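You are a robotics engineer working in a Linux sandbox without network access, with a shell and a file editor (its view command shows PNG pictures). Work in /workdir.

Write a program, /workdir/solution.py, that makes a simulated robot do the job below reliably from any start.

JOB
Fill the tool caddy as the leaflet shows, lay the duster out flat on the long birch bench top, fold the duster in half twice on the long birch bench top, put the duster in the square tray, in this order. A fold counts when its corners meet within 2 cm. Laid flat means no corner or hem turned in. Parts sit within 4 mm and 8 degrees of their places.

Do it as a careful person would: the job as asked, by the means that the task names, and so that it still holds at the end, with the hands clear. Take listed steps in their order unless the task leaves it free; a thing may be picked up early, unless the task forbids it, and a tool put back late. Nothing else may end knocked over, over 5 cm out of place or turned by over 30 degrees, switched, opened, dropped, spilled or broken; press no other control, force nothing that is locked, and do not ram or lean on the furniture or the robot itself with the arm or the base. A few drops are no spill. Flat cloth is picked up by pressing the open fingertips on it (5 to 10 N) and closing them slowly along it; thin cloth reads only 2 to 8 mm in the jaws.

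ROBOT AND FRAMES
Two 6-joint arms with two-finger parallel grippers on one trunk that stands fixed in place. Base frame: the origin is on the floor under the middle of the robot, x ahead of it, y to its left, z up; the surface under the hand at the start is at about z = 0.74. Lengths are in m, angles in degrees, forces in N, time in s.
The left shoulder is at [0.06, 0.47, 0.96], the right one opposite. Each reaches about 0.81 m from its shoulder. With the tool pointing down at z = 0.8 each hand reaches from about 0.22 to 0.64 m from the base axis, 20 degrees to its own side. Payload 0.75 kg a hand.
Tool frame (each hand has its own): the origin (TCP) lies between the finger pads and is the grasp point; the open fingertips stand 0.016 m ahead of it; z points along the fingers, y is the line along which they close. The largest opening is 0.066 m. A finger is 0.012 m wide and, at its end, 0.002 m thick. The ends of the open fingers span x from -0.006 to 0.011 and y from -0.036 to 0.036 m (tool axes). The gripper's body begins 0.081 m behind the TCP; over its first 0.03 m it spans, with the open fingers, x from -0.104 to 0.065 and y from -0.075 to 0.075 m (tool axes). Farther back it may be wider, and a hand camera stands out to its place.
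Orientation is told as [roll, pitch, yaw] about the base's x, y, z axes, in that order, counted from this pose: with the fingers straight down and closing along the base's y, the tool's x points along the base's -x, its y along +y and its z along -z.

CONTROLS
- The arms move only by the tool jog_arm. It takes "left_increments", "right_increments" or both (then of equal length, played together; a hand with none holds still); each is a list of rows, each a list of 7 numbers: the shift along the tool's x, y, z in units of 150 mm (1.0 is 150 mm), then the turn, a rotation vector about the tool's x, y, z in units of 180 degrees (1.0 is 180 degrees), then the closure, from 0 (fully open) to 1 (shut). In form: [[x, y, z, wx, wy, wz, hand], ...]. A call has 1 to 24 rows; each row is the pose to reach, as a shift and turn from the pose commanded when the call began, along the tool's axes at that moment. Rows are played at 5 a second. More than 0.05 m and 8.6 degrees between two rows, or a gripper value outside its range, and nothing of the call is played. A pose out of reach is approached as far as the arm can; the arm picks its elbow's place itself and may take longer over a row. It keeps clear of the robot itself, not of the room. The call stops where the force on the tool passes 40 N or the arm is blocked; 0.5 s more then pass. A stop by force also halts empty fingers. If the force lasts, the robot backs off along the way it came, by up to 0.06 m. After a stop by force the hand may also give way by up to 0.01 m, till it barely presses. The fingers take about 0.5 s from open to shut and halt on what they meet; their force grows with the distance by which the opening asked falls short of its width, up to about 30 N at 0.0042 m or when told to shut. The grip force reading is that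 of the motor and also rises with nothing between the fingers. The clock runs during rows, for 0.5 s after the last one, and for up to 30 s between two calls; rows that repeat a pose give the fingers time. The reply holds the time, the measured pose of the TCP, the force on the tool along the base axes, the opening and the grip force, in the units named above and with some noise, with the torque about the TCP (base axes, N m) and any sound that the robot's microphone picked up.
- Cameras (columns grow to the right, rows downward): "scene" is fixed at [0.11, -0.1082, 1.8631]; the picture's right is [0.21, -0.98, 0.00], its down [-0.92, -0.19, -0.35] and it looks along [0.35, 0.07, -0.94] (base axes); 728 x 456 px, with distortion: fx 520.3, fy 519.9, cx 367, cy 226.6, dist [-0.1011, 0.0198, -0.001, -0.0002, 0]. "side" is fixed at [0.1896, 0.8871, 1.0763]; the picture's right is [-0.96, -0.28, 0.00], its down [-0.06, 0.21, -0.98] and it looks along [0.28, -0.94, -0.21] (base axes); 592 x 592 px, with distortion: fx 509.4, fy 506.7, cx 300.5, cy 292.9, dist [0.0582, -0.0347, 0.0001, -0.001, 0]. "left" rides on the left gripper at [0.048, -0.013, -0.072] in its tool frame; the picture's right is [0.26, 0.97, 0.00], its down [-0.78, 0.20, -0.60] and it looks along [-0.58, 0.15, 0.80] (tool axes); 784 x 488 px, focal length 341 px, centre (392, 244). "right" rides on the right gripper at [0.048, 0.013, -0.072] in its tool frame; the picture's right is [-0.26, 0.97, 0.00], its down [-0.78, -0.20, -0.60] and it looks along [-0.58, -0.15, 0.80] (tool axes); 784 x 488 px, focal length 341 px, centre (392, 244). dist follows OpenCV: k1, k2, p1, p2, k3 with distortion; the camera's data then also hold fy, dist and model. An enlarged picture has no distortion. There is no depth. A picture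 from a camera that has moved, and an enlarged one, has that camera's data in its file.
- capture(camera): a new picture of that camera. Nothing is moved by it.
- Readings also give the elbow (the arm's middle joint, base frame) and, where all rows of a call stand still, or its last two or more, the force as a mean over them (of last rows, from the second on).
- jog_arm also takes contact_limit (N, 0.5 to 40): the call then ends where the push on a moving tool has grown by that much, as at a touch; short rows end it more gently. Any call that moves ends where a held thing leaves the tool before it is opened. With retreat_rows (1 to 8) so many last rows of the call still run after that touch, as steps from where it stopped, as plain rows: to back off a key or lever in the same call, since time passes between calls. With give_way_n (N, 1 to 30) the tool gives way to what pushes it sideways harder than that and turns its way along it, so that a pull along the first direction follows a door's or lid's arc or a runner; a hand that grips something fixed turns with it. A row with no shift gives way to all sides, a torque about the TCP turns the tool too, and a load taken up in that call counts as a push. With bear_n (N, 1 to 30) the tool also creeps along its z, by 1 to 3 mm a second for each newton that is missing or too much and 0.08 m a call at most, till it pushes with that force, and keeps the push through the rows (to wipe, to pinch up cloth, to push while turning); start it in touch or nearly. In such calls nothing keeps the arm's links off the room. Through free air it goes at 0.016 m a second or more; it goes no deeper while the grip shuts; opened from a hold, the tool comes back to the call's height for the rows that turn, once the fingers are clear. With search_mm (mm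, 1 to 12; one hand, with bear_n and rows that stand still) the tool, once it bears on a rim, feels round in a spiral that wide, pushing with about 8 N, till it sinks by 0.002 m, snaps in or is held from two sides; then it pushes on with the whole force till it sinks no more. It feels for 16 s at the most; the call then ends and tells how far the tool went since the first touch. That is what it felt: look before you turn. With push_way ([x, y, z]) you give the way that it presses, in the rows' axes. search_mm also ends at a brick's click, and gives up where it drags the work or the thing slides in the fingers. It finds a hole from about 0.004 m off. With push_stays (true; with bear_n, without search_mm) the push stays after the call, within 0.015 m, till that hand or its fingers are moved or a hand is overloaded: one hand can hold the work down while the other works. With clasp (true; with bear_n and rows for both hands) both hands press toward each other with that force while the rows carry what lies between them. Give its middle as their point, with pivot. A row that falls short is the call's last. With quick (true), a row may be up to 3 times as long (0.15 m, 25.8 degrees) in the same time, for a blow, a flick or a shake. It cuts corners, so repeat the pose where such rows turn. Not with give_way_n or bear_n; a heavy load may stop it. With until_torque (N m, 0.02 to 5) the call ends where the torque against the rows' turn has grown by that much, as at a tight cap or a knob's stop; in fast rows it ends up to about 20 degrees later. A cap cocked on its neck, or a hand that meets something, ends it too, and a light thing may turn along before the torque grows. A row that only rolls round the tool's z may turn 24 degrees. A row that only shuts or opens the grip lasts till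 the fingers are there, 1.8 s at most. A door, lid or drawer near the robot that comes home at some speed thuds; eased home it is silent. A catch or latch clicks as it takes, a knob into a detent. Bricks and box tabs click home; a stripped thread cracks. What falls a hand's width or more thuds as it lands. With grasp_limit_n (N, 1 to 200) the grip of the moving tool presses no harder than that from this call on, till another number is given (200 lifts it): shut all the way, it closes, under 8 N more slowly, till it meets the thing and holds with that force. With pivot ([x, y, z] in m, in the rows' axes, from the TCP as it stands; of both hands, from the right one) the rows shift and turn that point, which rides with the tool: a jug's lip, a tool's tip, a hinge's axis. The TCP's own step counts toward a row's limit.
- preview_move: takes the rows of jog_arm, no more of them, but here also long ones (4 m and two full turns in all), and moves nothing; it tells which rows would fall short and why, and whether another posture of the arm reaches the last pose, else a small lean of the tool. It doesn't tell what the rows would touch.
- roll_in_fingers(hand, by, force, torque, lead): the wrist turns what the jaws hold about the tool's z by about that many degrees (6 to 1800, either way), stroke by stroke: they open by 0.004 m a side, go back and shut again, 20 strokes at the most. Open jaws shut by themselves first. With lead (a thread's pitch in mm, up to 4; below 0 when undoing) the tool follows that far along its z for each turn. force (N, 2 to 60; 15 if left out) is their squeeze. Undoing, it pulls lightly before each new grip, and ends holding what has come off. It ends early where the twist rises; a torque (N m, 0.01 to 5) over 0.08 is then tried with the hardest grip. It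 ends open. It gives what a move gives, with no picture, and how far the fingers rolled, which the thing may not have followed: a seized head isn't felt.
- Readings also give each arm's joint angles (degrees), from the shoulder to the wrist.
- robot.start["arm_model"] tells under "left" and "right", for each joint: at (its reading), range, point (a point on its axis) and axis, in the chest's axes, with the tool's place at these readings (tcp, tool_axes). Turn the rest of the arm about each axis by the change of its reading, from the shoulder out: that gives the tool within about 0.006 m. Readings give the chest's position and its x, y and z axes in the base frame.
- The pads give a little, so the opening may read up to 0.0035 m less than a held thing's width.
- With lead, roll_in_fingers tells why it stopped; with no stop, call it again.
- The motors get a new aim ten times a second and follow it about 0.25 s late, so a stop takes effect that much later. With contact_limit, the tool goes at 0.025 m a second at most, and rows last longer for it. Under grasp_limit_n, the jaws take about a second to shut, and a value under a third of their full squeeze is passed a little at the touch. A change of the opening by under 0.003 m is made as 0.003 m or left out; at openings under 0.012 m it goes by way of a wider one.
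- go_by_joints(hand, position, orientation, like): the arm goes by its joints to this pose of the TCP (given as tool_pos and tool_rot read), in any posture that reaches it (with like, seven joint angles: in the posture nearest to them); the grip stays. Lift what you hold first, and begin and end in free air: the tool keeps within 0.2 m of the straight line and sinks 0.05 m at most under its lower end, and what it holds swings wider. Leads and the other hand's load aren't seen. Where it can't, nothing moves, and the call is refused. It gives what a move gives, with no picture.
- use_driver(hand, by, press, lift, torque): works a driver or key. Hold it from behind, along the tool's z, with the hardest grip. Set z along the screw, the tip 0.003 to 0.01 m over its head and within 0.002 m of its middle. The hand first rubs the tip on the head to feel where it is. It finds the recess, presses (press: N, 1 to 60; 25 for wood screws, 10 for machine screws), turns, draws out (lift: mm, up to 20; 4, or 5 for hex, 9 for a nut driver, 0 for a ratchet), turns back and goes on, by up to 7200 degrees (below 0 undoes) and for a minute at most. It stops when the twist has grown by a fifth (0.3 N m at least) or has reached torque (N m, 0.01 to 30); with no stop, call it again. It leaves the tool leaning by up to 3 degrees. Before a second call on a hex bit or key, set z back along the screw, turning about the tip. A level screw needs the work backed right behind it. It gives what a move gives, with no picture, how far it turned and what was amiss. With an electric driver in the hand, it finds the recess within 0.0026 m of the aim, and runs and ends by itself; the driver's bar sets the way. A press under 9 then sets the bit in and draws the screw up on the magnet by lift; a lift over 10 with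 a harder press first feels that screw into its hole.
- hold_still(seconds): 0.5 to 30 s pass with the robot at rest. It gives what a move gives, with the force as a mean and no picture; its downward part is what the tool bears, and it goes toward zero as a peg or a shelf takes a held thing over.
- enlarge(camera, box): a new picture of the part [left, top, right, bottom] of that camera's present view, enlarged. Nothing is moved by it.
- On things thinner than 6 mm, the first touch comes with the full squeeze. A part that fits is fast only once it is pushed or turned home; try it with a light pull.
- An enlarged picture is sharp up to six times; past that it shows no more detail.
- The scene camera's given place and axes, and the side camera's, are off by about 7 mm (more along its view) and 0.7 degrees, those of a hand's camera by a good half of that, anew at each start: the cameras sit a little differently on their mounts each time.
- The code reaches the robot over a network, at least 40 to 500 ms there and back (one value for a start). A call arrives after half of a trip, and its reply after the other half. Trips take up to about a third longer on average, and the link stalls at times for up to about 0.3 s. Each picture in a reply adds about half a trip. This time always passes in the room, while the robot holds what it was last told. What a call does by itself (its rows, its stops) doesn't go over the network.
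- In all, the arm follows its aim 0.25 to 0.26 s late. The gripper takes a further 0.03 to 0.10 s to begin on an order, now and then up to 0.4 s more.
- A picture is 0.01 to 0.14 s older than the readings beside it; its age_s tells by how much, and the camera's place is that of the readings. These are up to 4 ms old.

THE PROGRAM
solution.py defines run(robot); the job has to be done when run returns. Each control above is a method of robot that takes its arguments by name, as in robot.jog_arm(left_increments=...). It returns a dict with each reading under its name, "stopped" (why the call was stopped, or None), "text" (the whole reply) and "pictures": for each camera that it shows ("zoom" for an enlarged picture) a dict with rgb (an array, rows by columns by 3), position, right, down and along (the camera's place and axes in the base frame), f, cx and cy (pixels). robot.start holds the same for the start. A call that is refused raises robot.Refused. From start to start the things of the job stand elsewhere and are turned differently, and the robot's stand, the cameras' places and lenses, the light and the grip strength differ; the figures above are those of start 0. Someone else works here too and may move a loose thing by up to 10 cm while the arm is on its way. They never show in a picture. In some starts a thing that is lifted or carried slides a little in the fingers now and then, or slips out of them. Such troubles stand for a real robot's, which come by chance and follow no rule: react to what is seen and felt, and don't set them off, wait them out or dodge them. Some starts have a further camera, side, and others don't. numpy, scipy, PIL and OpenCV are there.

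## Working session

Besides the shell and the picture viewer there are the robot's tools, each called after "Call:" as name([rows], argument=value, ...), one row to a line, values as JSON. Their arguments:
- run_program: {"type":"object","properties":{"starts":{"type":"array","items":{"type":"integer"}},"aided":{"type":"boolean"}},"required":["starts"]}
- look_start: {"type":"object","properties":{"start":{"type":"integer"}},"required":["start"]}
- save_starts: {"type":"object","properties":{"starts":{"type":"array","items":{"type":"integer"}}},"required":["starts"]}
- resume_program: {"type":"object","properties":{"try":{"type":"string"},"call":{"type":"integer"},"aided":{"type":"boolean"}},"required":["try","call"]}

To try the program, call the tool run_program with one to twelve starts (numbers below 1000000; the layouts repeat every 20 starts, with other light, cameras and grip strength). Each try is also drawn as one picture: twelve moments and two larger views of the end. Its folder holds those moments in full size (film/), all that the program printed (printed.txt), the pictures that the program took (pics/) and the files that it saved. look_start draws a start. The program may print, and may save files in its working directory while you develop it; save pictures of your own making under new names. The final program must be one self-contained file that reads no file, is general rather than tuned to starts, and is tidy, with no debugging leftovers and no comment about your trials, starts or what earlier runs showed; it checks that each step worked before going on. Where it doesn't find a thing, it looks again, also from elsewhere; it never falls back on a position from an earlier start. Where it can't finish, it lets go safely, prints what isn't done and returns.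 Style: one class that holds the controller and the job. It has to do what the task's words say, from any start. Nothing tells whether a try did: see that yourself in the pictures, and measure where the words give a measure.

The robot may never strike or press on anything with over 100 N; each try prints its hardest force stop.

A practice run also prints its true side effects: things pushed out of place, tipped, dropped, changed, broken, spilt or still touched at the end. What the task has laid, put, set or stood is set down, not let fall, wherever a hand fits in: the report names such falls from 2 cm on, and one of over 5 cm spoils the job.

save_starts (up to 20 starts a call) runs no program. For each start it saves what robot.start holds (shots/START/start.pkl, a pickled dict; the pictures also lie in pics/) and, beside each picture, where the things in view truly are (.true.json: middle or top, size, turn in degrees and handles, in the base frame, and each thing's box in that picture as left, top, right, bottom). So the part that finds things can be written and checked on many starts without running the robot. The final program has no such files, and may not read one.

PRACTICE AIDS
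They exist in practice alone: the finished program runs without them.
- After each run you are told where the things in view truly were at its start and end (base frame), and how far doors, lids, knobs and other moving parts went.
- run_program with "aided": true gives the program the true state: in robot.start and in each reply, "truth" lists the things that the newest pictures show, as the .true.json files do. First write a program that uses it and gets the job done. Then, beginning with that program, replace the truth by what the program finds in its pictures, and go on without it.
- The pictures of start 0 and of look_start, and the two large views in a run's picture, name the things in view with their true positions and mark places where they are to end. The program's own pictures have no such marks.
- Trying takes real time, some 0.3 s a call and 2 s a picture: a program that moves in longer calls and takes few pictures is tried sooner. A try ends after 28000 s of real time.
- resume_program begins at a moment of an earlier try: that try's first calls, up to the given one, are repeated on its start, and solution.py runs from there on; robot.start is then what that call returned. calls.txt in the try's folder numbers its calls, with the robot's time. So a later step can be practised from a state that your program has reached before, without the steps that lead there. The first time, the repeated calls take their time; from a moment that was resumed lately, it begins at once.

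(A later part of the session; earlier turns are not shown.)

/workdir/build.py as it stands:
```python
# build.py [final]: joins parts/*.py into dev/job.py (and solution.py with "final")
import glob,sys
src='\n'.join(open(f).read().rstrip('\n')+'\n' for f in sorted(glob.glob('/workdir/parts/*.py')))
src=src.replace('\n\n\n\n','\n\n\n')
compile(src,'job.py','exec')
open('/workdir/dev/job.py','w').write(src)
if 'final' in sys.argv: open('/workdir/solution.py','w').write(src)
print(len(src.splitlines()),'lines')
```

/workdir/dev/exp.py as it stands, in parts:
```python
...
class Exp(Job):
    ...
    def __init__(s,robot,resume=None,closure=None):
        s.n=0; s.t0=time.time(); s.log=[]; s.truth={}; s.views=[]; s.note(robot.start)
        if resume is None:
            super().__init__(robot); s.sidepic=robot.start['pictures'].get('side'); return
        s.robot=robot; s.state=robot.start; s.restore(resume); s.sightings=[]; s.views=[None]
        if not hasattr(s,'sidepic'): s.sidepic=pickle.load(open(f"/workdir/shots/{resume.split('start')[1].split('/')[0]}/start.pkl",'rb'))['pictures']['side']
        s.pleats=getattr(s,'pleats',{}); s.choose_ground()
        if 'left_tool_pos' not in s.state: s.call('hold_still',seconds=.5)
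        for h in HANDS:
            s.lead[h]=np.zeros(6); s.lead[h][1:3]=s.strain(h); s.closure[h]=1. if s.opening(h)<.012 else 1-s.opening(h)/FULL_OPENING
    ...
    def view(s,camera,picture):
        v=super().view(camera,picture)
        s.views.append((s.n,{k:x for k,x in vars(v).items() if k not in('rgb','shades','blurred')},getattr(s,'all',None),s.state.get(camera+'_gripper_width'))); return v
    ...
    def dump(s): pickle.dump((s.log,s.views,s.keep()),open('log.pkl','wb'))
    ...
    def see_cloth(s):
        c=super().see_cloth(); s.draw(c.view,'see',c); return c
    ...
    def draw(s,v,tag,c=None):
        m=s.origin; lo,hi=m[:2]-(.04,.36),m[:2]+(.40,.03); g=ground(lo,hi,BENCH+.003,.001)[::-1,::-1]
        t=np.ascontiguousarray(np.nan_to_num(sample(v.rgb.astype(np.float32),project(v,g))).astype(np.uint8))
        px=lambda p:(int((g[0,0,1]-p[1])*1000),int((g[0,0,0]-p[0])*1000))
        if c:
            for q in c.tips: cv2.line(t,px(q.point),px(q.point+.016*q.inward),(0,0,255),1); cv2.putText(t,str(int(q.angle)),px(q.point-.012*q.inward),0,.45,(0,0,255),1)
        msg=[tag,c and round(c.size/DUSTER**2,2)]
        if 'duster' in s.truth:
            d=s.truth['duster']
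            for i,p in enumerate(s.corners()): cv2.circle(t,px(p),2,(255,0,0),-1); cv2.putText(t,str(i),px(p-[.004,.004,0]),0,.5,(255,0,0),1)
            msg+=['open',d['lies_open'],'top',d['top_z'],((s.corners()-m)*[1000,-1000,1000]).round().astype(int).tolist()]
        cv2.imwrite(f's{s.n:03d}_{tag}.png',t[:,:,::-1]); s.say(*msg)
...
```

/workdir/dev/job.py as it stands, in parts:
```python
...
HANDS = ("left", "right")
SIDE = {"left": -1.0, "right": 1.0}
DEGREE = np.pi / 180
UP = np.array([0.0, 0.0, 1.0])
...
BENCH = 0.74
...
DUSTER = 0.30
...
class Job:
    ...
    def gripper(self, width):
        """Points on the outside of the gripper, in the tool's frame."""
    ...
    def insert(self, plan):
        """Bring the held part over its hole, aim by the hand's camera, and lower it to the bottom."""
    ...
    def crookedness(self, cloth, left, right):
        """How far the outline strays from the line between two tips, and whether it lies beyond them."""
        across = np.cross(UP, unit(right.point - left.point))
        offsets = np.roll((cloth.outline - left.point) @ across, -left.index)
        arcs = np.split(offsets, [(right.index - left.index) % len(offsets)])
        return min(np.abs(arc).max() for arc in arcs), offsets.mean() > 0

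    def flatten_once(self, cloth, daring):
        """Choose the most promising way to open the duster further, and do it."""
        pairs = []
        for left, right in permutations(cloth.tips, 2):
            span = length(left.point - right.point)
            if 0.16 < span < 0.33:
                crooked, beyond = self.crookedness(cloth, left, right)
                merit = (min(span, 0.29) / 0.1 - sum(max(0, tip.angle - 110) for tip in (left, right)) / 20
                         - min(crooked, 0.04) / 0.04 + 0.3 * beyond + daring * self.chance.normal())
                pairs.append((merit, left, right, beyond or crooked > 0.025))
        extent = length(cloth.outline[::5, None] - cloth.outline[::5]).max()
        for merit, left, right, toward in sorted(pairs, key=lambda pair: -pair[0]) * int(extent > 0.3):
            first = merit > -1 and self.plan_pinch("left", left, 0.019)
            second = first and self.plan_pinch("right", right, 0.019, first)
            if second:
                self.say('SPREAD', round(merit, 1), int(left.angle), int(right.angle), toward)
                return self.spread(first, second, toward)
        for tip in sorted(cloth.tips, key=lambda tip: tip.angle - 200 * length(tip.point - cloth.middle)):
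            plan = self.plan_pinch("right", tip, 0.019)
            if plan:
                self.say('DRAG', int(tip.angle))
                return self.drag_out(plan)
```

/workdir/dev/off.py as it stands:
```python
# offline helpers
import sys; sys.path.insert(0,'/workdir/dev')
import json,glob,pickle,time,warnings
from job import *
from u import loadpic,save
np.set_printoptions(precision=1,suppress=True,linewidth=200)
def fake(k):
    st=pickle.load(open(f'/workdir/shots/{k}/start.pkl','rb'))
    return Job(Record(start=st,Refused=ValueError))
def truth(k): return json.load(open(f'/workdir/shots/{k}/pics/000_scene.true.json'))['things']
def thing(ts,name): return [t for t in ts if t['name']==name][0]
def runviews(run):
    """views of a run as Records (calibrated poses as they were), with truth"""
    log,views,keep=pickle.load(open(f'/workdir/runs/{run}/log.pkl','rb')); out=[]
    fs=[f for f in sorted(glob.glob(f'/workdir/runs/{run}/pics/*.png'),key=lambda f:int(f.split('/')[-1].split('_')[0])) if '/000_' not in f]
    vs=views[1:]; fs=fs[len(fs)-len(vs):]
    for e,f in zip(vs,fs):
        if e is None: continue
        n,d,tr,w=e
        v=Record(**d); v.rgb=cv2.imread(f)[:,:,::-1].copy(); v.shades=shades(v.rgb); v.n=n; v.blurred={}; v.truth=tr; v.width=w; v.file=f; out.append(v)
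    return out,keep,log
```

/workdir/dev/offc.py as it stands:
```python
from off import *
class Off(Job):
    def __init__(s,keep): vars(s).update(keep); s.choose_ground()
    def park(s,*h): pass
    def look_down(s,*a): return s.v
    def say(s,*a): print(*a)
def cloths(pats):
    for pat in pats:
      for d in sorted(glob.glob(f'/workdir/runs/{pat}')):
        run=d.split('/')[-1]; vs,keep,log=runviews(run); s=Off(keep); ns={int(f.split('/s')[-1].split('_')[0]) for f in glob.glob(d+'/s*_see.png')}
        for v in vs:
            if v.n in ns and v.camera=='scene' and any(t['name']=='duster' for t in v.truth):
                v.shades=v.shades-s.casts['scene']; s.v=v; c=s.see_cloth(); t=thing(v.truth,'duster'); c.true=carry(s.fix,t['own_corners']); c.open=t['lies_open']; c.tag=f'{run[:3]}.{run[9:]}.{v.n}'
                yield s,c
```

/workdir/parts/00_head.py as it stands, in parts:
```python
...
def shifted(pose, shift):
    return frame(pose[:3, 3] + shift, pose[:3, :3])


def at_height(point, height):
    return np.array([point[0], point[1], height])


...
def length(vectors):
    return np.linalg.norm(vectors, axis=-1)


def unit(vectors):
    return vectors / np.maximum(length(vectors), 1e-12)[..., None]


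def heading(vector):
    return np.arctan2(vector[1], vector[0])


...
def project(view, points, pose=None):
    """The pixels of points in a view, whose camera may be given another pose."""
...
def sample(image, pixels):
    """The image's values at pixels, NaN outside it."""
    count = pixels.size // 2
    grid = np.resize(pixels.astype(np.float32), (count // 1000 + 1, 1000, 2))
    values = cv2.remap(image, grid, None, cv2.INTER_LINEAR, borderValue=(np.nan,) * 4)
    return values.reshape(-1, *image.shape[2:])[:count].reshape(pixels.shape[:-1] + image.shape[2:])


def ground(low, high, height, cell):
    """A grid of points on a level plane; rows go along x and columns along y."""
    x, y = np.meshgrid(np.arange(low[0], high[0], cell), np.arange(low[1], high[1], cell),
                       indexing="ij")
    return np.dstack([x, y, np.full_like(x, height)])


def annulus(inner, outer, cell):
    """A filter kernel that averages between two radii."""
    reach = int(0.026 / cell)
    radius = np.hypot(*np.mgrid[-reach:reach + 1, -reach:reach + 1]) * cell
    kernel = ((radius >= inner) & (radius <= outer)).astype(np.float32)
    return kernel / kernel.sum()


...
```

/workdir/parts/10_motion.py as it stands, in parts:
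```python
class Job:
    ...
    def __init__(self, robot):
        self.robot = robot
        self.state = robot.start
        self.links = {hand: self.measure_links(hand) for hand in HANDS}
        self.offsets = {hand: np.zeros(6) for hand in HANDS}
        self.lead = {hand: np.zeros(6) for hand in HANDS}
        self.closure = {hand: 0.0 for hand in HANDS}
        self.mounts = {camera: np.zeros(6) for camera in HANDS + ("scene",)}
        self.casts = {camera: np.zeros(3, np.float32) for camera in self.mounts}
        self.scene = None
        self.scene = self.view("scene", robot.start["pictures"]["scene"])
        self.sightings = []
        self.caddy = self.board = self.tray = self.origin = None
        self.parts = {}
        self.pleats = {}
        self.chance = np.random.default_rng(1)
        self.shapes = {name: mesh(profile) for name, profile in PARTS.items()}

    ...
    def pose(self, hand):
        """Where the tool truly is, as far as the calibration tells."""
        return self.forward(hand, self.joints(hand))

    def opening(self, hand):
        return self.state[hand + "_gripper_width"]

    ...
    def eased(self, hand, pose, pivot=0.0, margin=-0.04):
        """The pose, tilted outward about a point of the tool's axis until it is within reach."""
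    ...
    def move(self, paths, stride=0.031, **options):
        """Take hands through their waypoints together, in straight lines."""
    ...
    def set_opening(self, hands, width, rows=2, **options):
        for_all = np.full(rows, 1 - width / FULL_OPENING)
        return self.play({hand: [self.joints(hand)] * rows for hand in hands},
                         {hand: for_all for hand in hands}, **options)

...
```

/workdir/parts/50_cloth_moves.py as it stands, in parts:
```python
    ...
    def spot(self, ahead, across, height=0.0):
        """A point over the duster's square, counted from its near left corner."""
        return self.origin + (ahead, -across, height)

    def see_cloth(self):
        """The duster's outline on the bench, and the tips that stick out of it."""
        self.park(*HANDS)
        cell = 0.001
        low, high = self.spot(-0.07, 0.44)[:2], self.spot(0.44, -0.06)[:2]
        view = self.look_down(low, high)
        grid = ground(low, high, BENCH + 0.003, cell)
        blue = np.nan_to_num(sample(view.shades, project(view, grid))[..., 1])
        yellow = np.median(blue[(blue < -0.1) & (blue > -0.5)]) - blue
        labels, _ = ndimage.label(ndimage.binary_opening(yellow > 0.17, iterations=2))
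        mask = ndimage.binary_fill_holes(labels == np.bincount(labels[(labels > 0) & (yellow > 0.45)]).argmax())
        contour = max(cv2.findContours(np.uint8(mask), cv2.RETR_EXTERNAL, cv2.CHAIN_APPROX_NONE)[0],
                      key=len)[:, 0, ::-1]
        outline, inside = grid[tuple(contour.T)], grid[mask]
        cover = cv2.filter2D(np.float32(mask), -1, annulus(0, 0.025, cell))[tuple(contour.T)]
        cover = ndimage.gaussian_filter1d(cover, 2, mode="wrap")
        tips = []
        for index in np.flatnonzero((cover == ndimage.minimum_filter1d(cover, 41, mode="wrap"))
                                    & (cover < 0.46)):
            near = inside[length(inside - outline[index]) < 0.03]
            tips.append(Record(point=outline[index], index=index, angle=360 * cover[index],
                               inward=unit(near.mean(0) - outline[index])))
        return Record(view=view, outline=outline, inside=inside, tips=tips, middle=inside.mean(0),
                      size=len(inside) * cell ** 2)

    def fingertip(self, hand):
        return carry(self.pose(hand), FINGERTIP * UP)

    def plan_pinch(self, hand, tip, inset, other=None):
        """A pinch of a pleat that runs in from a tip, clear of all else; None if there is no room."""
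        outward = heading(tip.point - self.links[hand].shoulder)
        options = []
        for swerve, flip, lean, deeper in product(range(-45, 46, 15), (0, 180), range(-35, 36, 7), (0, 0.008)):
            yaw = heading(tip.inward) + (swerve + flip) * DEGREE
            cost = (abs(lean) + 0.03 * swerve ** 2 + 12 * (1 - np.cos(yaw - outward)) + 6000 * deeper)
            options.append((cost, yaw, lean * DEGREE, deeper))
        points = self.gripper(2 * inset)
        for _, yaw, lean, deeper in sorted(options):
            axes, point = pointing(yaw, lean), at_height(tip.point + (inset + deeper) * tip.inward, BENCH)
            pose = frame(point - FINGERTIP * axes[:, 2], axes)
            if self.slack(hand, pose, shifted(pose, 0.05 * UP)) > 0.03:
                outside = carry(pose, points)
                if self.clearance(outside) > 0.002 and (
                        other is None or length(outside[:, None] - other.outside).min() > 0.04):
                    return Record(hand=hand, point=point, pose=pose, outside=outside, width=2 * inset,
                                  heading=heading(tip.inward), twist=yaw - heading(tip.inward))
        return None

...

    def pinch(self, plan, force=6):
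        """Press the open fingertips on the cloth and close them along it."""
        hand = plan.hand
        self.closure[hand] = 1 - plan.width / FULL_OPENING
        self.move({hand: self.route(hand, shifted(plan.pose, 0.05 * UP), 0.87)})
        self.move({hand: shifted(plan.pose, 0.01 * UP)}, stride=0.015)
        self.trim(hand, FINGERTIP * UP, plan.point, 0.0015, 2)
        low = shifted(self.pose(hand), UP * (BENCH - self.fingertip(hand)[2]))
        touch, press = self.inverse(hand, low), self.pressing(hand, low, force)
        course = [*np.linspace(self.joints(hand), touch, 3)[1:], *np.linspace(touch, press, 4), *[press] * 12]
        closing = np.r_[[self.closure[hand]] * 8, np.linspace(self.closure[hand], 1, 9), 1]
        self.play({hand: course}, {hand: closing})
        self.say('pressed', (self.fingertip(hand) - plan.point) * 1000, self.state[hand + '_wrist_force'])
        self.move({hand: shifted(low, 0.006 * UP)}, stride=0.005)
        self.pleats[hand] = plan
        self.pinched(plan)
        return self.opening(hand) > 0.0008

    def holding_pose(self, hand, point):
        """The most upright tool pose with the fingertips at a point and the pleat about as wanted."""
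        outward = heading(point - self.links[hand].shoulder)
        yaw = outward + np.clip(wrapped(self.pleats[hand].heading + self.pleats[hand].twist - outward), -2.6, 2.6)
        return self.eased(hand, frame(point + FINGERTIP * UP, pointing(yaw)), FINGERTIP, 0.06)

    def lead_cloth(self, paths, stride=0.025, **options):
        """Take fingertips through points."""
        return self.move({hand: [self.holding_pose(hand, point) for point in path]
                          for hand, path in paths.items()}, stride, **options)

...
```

View /workdir/v/a.png

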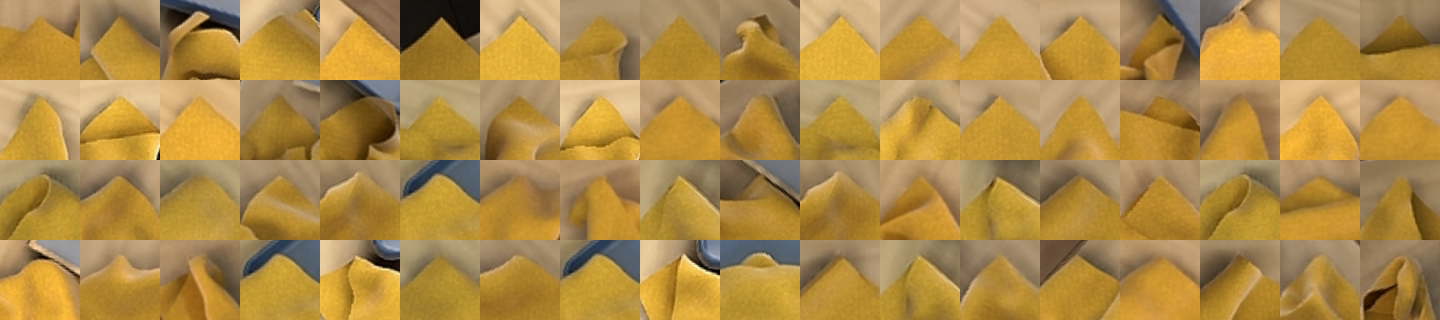

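```bash
cd /workdir && cat > t1.py <<'E'
import sys; sys.path.insert(0,'/workdir/dev')
from offc import *
from scipy.spatial import cKDTree
from matplotlib.path import Path
E
cat > t1.py <<'E'
import sys; sys.path.insert(0,'/workdir/dev')
from offc import *
R=[]
for s,c in cloths(['019_*','021_*']):
    if c.open<.3: continue
    for t in c.tips:
        if t.angle>135: continue
        ax=np.c_[t.inward,np.cross(UP,t.inward)]
        def at(uv): return sample(c.view.shades,project(c.view,np.array(uv)@ax.T+t.point))
        e1,e2=np.array([1,1])/2**.5,np.array([1,-1])/2**.5
        inner=at([a*e1+b*e2 for a in np.arange(.004,.025,.002) for b in np.arange(.004,.025,.002) if a+b<.034])
        near=at([a*p-b*q for p,q in((e1,e2),(e2,e1)) for a in np.arange(-.004,.025,.002) for b in (.003,.005,.007)])
        far=at([a*p-b*q for p,q in((e1,e2),(e2,e1)) for a in np.arange(-.02,.015,.003) for b in (.02,.025,.03)])
        err=length((c.true-t.point)[:,:2]).min()
        R.append([err*1000,t.angle,inner[:,2].std()*100,inner[:,1].std()*100,(np.nanmedian(far[:,2])-np.nanmedian(near[:,2]))*100,(inner[:,1].mean()-np.nanmedian(far[:,1]))*100,(inner[:,2].mean()-np.nanmedian(far[:,2]))*100])
R=np.array(R); R=R[np.isfinite(R).all(1)]; pickle.dump(R,open('v/tips.pkl','wb'))
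T=R[:,0]<14; F=R[:,0]>25; fl=R[:,1]>92
for n,m in (('true flat',T&fl),('false',F&fl)): print(n,m.sum(),'\n',np.percentile(R[m],[10,30,50,70,90],axis=0))
X=R[(T|F)&fl]; y=X[:,0]<14
for name,f in (('ang,std,halo',lambda X:np.c_[np.abs(X[:,1]-105)/10,np.log(X[:,2]),X[:,4]/10]),('all',lambda X:np.c_[np.abs(X[:,1]-105)/10,np.log(X[:,2]),np.log(X[:,3]),X[:,4:]/10])):
    A=np.c_[np.ones(len(X)),f(X)]
    from scipy.optimize import minimize
    w=minimize(lambda w:np.logaddexp(0,-(2*y-1)*(A@w)).sum()+.1*w[1:]@w[1:],np.zeros(A.shape[1])).x; p=1/(1+np.exp(-A@w))
    print(name,w.round(2).tolist(),[(int(y[(p>=a)&(p<b)].sum()),int((~y)[(p>=a)&(p<b)].sum())) for a,b in((0,.2),(.2,.5),(.5,.8),(.8,1))])
E
python t1.py
```

```text
true flat 84 
 [[  0.8 100.3   1.5   1.3  -0.  -80.5 -41.3]
 [  1.3 105.5   2.    1.7   5.3 -75.3 -31.4]
 [  1.9 110.7   3.3   2.9   8.1 -73.9 -28.6]
 [  2.7 116.1   4.6   5.7  15.7 -70.4 -26.8]
 [  9.3 124.1  13.2  11.   32.3 -65.5 -15.4]]
false 70 
 [[ 40.  104.6   2.4   2.7  -1.4 -80.4 -44.2]
 [ 51.1 112.4   5.7   5.2  11.  -71.5 -31. ]
 [ 63.  119.4   8.4   8.7  17.1 -67.7 -25.3]
 [ 82.  126.5  12.1  13.3  26.9 -60.5 -17.7]
 [109.8 132.6  19.8  16.1  36.6 -52.3   0. ]]
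ang,std,halo [2.82, -0.71, -1.08, -0.02] [(4, 13), (16, 31), (37, 24), (27, 2)]
all [-3.47, -0.94, -0.99, -0.1, -0.35, -0.85, -0.44] [(5, 28), (11, 27), (23, 10), (45, 5)]
```

```bash
cd /workdir && python - <<'E'
p='/workdir/parts/50_cloth_moves.py'; s=open(p).read()
a=s.index("    def see_cloth(self):"); b=s.index("    def fingertip(")
s=s[:a]+'''    def see_cloth(self):
        """The duster's outline as seen from above, and the tips that stick out of it."""
        self.park(*HANDS)
        cell = 0.001
        low, high = self.spot(-0.08, 0.6)[:2], self.spot(0.45, -0.1)[:2]
        view = self.look_down(low, high)
        grid = ground(low, high, BENCH + 0.003, cell)
        colours = np.nan_to_num(sample(view.shades, project(view, grid)))
        blue = colours[..., 1]
        yellow = np.median(blue[(blue < -0.1) & (blue > -0.5)]) - blue
        labels, _ = ndimage.label(ndimage.binary_opening(yellow > 0.17, iterations=2))
        mask = ndimage.binary_fill_holes(labels == np.bincount(labels[(labels > 0) & (yellow > 0.45)]).argmax())
        contour = max(cv2.findContours(np.uint8(mask), cv2.RETR_EXTERNAL, cv2.CHAIN_APPROX_NONE)[0],
                      key=len)[:, 0, ::-1]
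        core = ndimage.binary_erosion(mask, iterations=4)
        cloth = Record(view=view, outline=grid[tuple(contour.T)], inside=grid[core], light=colours[core, 2],
                       middle=grid[mask].mean(0), share=mask.sum() * (cell / DUSTER) ** 2)
        cover = cv2.filter2D(np.float32(mask), -1, annulus(0, 0.025, cell))[tuple(contour.T)]
        cover = ndimage.gaussian_filter1d(cover, 2, mode="wrap")
        peaks = (cover == ndimage.minimum_filter1d(cover, 41, mode="wrap")) & (cover < 0.45)
        cloth.tips = [self.describe_tip(cloth, index) for index in np.flatnonzero(peaks)]
        return cloth

    def describe_tip(self, cloth, index):
        """A point of the outline, the way into the cloth, and how much it looks like a bare corner."""
        point = cloth.outline[index]
        before, after = (unit(np.subtract(*cloth.outline.take(index + way * np.array([22, 4]), 0, mode="wrap")))
                         for way in (-1, 1))
        angle = np.degrees(np.arccos(np.clip(before @ after, -1, 1)))
        near = np.argsort(length(cloth.inside - point))[:400]
        inward = unit(unit(cloth.inside[near].mean(0) - point) + before + after)
        return Record(point=point, index=index, angle=angle, inward=inward,
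                      trust=np.exp(-((angle - 91) / 14) ** 2) * min(1.0, 0.04 / cloth.light[near].std()))

'''+s[b:]
s=s.replace("return Record(hand=hand, point=point, pose=pose, outside=outside, width=2 * inset,","return Record(hand=hand, point=point, pose=pose, outside=outside, width=width, trust=tip.trust,")
s=s.replace("        points = self.gripper(2 * inset)\n","        width = min(2 * inset, 0.04)\n        points = self.gripper(width)\n")
s=s.replace("def pinch(self, plan, force=6):","def pinch(self, plan, force=4):")
s=s.replace("        self.say('pressed', (self.fingertip(hand) - plan.point) * 1000, self.state[hand + '_wrist_force'])\n","")
s=s.replace("        return self.opening(hand) > 0.0008\n","        self.misses = 0 if self.has_cloth(hand) else self.misses + 1\n        return self.has_cloth(hand)\n\n    def has_cloth(self, hand):\n        return 0.0008 < self.opening(hand) < 0.016\n")
a=s.index("    def lead_cloth(")
s=s[:a]+'''    def lead_cloth(self, paths, stride=0.025):
        """Take fingertips through points; tells whether the hands still have the cloth."""
        paths = {hand: list(path) for hand, path in paths.items()}
        for _ in range(3):
            if not all(map(self.has_cloth, paths)):
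                return False
            if not self.move({hand: [self.holding_pose(hand, point) for point in path]
                              for hand, path in paths.items()}, stride):
                break
            hand, path = next(iter(paths.items()))
            here = self.fingertip(hand)
            legs = [length(here - a) + length(here - b) - length(a - b) for a, b in zip(path, path[1:])]
            done = 1 + int(np.argmin(legs)) if legs and min(legs) < 0.01 else 0
            paths = {hand: path[done:] for hand, path in paths.items()}
        return all(map(self.has_cloth, paths))

    def let_go(self, width=0.03):
        """Open the hands that are at the cloth and lift them; what still hangs is laid down first."""
        holding = [hand for hand in self.pleats if self.has_cloth(hand)]
        if len(holding) == 1 and self.fingertip(holding[0])[2] > BENCH + 0.04:
            self.park(*set(self.pleats) - set(holding))
            height = self.fingertip(holding[0])[2] - BENCH
            self.lead_cloth({holding[0]: [self.spot(0.2, 0.14, max(height, 0.15)), self.spot(0.04, 0.06, 0.012)]})
            self.pleats = {holding[0]: self.pleats[holding[0]]}
        self.released = [Record(point=at_height(self.fingertip(hand), BENCH), trust=self.pleats[hand].trust)
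                         for hand in holding]
        self.set_opening(self.pleats, width, 3)
        self.move({hand: self.eased(hand, shifted(self.pose(hand), 0.07 * UP)) for hand in self.pleats})
        self.pleats = {}

    def drag_out(self, plan):
        """Let the duster hang from one tip and lay it out behind that tip."""
        if self.pinch(plan) and self.lead_cloth({"right": [self.fingertip("right") + 0.15 * UP]}):
            plan.heading = -25 * DEGREE
            self.lead_cloth({"right": [self.spot(*point) for point in (
                (0.22, 0.15, 0.44), (0.3, 0.1, 0.44), (0.36, 0.15, 0.405), (0.36, 0.22, 0.37),
                (0.28, 0.2, 0.3), (0.06, 0.065, 0.05), (0.01, 0.04, 0.012))]})
        self.let_go()

    def lead_pair(self, path, span, left=None):
        """Take the two hands, `span` apart, through points that are told by (ahead, height)."""
        left = (DUSTER - span) / 2 if left is None else left
        return self.lead_cloth({hand: [self.spot(ahead, across, height) for ahead, height in path]
                                for hand, across in zip(HANDS, (left, left + span))})

    def stretch(self, span, ahead, left):
        """Widen the hands until the cloth between them is taut; tells how far apart they are."""
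        while self.lead_pair([(ahead, 0.34)], span, left):
            apart = length(self.fingertip("left") - self.fingertip("right"))
            self.say('stretch', round(span, 3), round(apart, 3))
            if span - apart > 0.007 or span > 0.26:
                return min(span, apart)
            span = min(span + 0.012, 0.265)
        return span

    def spread(self, left, right, toward):
        """Hold the duster taut by two tips and lay it down by drawing it toward the robot or away."""
        if self.pinch(left) and self.pinch(right):
            apart = self.fingertip("right") - self.fingertip("left")
            span = min(length(apart) - 0.02, 0.265)
            self.lead_cloth({hand: [self.fingertip(hand) + 0.12 * UP - SIDE[hand] * 0.01 * unit(apart)]
                             for hand in HANDS})
            for plan in (left, right):
                plan.heading += -np.pi / 2 - heading(apart)
            ahead, side = 0.12 if toward else 0.02, 0.025 if left.trust > right.trust + 0.4 else None
            self.lead_pair([(ahead, 0.34)], span, side)
            span = self.stretch(min(span + 0.012, 0.265), ahead, side)
            self.side('hang2')
            if toward:
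                self.lead_pair([(0.34, 0.305), (0.27, 0.262), (0.06, 0.05), (0.015, 0.012)], span, side)
            else:
                self.lead_pair([(-0.03, 0.305), (0.06, 0.27), (0.22, 0.16), (0.21, 0.1)], span, side)
                self.lead_pair([(0.17, 0.018)], min(span, 0.22))
        self.let_go()
'''
open(p,'w').write(s)
p='/workdir/parts/10_motion.py'; s=open(p).read()
s=s.replace("        self.pleats = {}\n","        self.pleats, self.released, self.misses = {}, [], 0\n")
open(p,'w').write(s)
p='/workdir/dev/exp.py'; s=open(p).read()
s=s.replace("s.pleats=getattr(s,'pleats',{});","s.pleats={}; s.released=getattr(s,'released',[]); s.misses=0;")
s=s.replace("round(c.size/DUSTER**2,2)","round(c.share,2)").replace("str(int(q.angle))","f'{q.angle:.0f}/{q.trust*10:.0f}'")
open(p,'w').write(s)
E
cat > parts/60_flatten.py <<'E'

    # ---- Laying the duster flat ----

    def crookedness(self, cloth, left, right):
        """How far the outline strays from the line between two tips, and whether it lies beyond them."""
        across = np.cross(UP, unit(right.point - left.point))
        offsets = np.roll((cloth.outline - left.point) @ across, -left.index)
        arcs = np.split(offsets, [(right.index - left.index) % len(offsets)])
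        return min(np.abs(arc).max() for arc in arcs), offsets.mean() > 0

    def recall_tips(self, cloth):
        """A tip that was just held is as likely a corner as before; the one that trailed last is one."""
        for tip in cloth.tips:
            away = min((length(tip.point - grip.point) for grip in self.released), default=1.0)
            tip.fresh = away > 0.04
        for grip in self.released:
            near = [tip for tip in cloth.tips if length(tip.point - grip.point) < 0.04]
            if near:
                tip = min(near, key=lambda tip: tip.angle)
                tip.trust = grip.trust * (1.0 if tip.angle < 105 else 0.5)
        if self.released and cloth.tips:
            first, last = self.released[0].point, self.released[-1].point
            along = unit(last - first)
            tail = max(cloth.tips, key=lambda tip: length(tip.point - first - along * (along @ (tip.point - first))))
            tail.trust = max(tail.trust, 0.75 * np.exp(-(max(0.0, tail.angle - 95) / 20) ** 2))

    def edge_grips(self, cloth):
        """Pairs of tips with a straight piece of hem between them, each with its merit."""
        for left, right in permutations(cloth.tips, 2):
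            span = length(left.point - right.point)
            if 0.17 < span < 0.32 and (left.fresh or right.fresh or cloth.share > 0.8):
                crooked, beyond = self.crookedness(cloth, left, right)
                merit = (left.trust + right.trust + max(left.trust, right.trust) + 10 * min(0.0, span - 0.27)
                         - min(max(0.0, crooked - 0.012) / 0.02, 1.0) + 0.3 * (left.fresh and right.fresh))
                yield Record(merit=merit + 0.1 * beyond, left=left, right=right, toward=beyond)

    def kite_grips(self, cloth):
        """The head of a duster that was drawn out by a corner, and a point on its broader flank."""
        for head in cloth.tips:
            rays = cloth.outline - head.point
            tail = rays[length(rays).argmax()]
            if length(tail) > 0.345 and head.angle < 100 and cloth.share < 0.6:
                flanks = np.flatnonzero(np.abs(length(rays) - 0.255) < 0.005)
                flank = self.describe_tip(cloth, flanks[np.abs(rays[flanks] @ np.cross(UP, tail)).argmax()])
                head.trust, flank.trust = max(head.trust, 0.7), 0.0
                yield Record(merit=1.7, left=head, right=flank, toward=True)

    def flatten_once(self, cloth, daring):
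        """Choose the most promising way to open the duster further, and do it."""
        self.recall_tips(cloth)
        inset = 0.019 + 0.006 * min(self.misses, 2)
        ways = [*self.kite_grips(cloth), *self.edge_grips(cloth)] * (cloth.share > 0.3)
        ways += [Record(merit=tip.trust + 2 * length(tip.point - cloth.middle) - tip.angle / 200
                        + 0.5 * tip.fresh, left=None, right=tip) for tip in cloth.tips]
        for way in sorted(ways, key=lambda way: daring * self.chance.normal() - way.merit):
            left = way.left and self.plan_pinch("left", way.left, inset)
            right = (left or not way.left) and self.plan_pinch("right", way.right, inset, left)
            if left and right:
                self.say('SPREAD', round(way.merit, 1), round(left.trust, 1), round(right.trust, 1), way.toward)
                return self.spread(left, right, way.toward)
            if right:
                self.say('DRAG', round(way.merit, 1), round(right.trust, 1))
                return self.drag_out(right)
E
python build.py
cat > t1.py <<'E'
import sys; sys.path.insert(0,'/workdir/dev')
from offc import *
R=[]
for s,c in cloths(['019_*','021_*']):
    if c.open<.3: continue
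    for t in c.tips: R.append([length((c.true-t.point)[:,:2]).min()*1000,t.angle,t.trust])
    if c.tag[:3]=='021':
        s.released=[]; s.misses=0; s.spread=s.drag_out=lambda *a:None; s.say=lambda *a:print(c.tag,*a,end='; '); t0=time.time(); s.flatten_once(c,0)
R=np.array(R); print([(int(((R[:,0]<14)&m).sum()),int(((R[:,0]>25)&m).sum())) for m in [(R[:,2]>=a)&(R[:,2]<b) for a,b in((0,.1),(.1,.3),(.3,.5),(.5,.8),(.8,1.1))]],time.time()-t0)
E
python t1.py
```

```text
1273 linesTraceback (most recent call last):
  File "/workdir/t1.py", line 8, in <module>
    s.released=[]; s.misses=0; s.spread=s.drag_out=lambda *a:None; s.say=lambda *a:print(c.tag,*a,end='; '); t0=time.time(); s.flatten_once(c,0)
                                                                                                                             ~~~~~~~~~~~~~~^^^^^
  File "/workdir/dev/job.py", line 1262, in flatten_once
    ways = [*self.kite_grips(cloth), *self.edge_grips(cloth)] * (cloth.share > 0.3)
           ~~~~~~~~~~~~~~~~~~~~~~~~~~~~~~~~~~~~~~~~~~~~~~~~~~~^~~~~~~~~~~~~~~~~~~~~
TypeError: can't multiply sequence by non-int of type 'numpy.bool'
```

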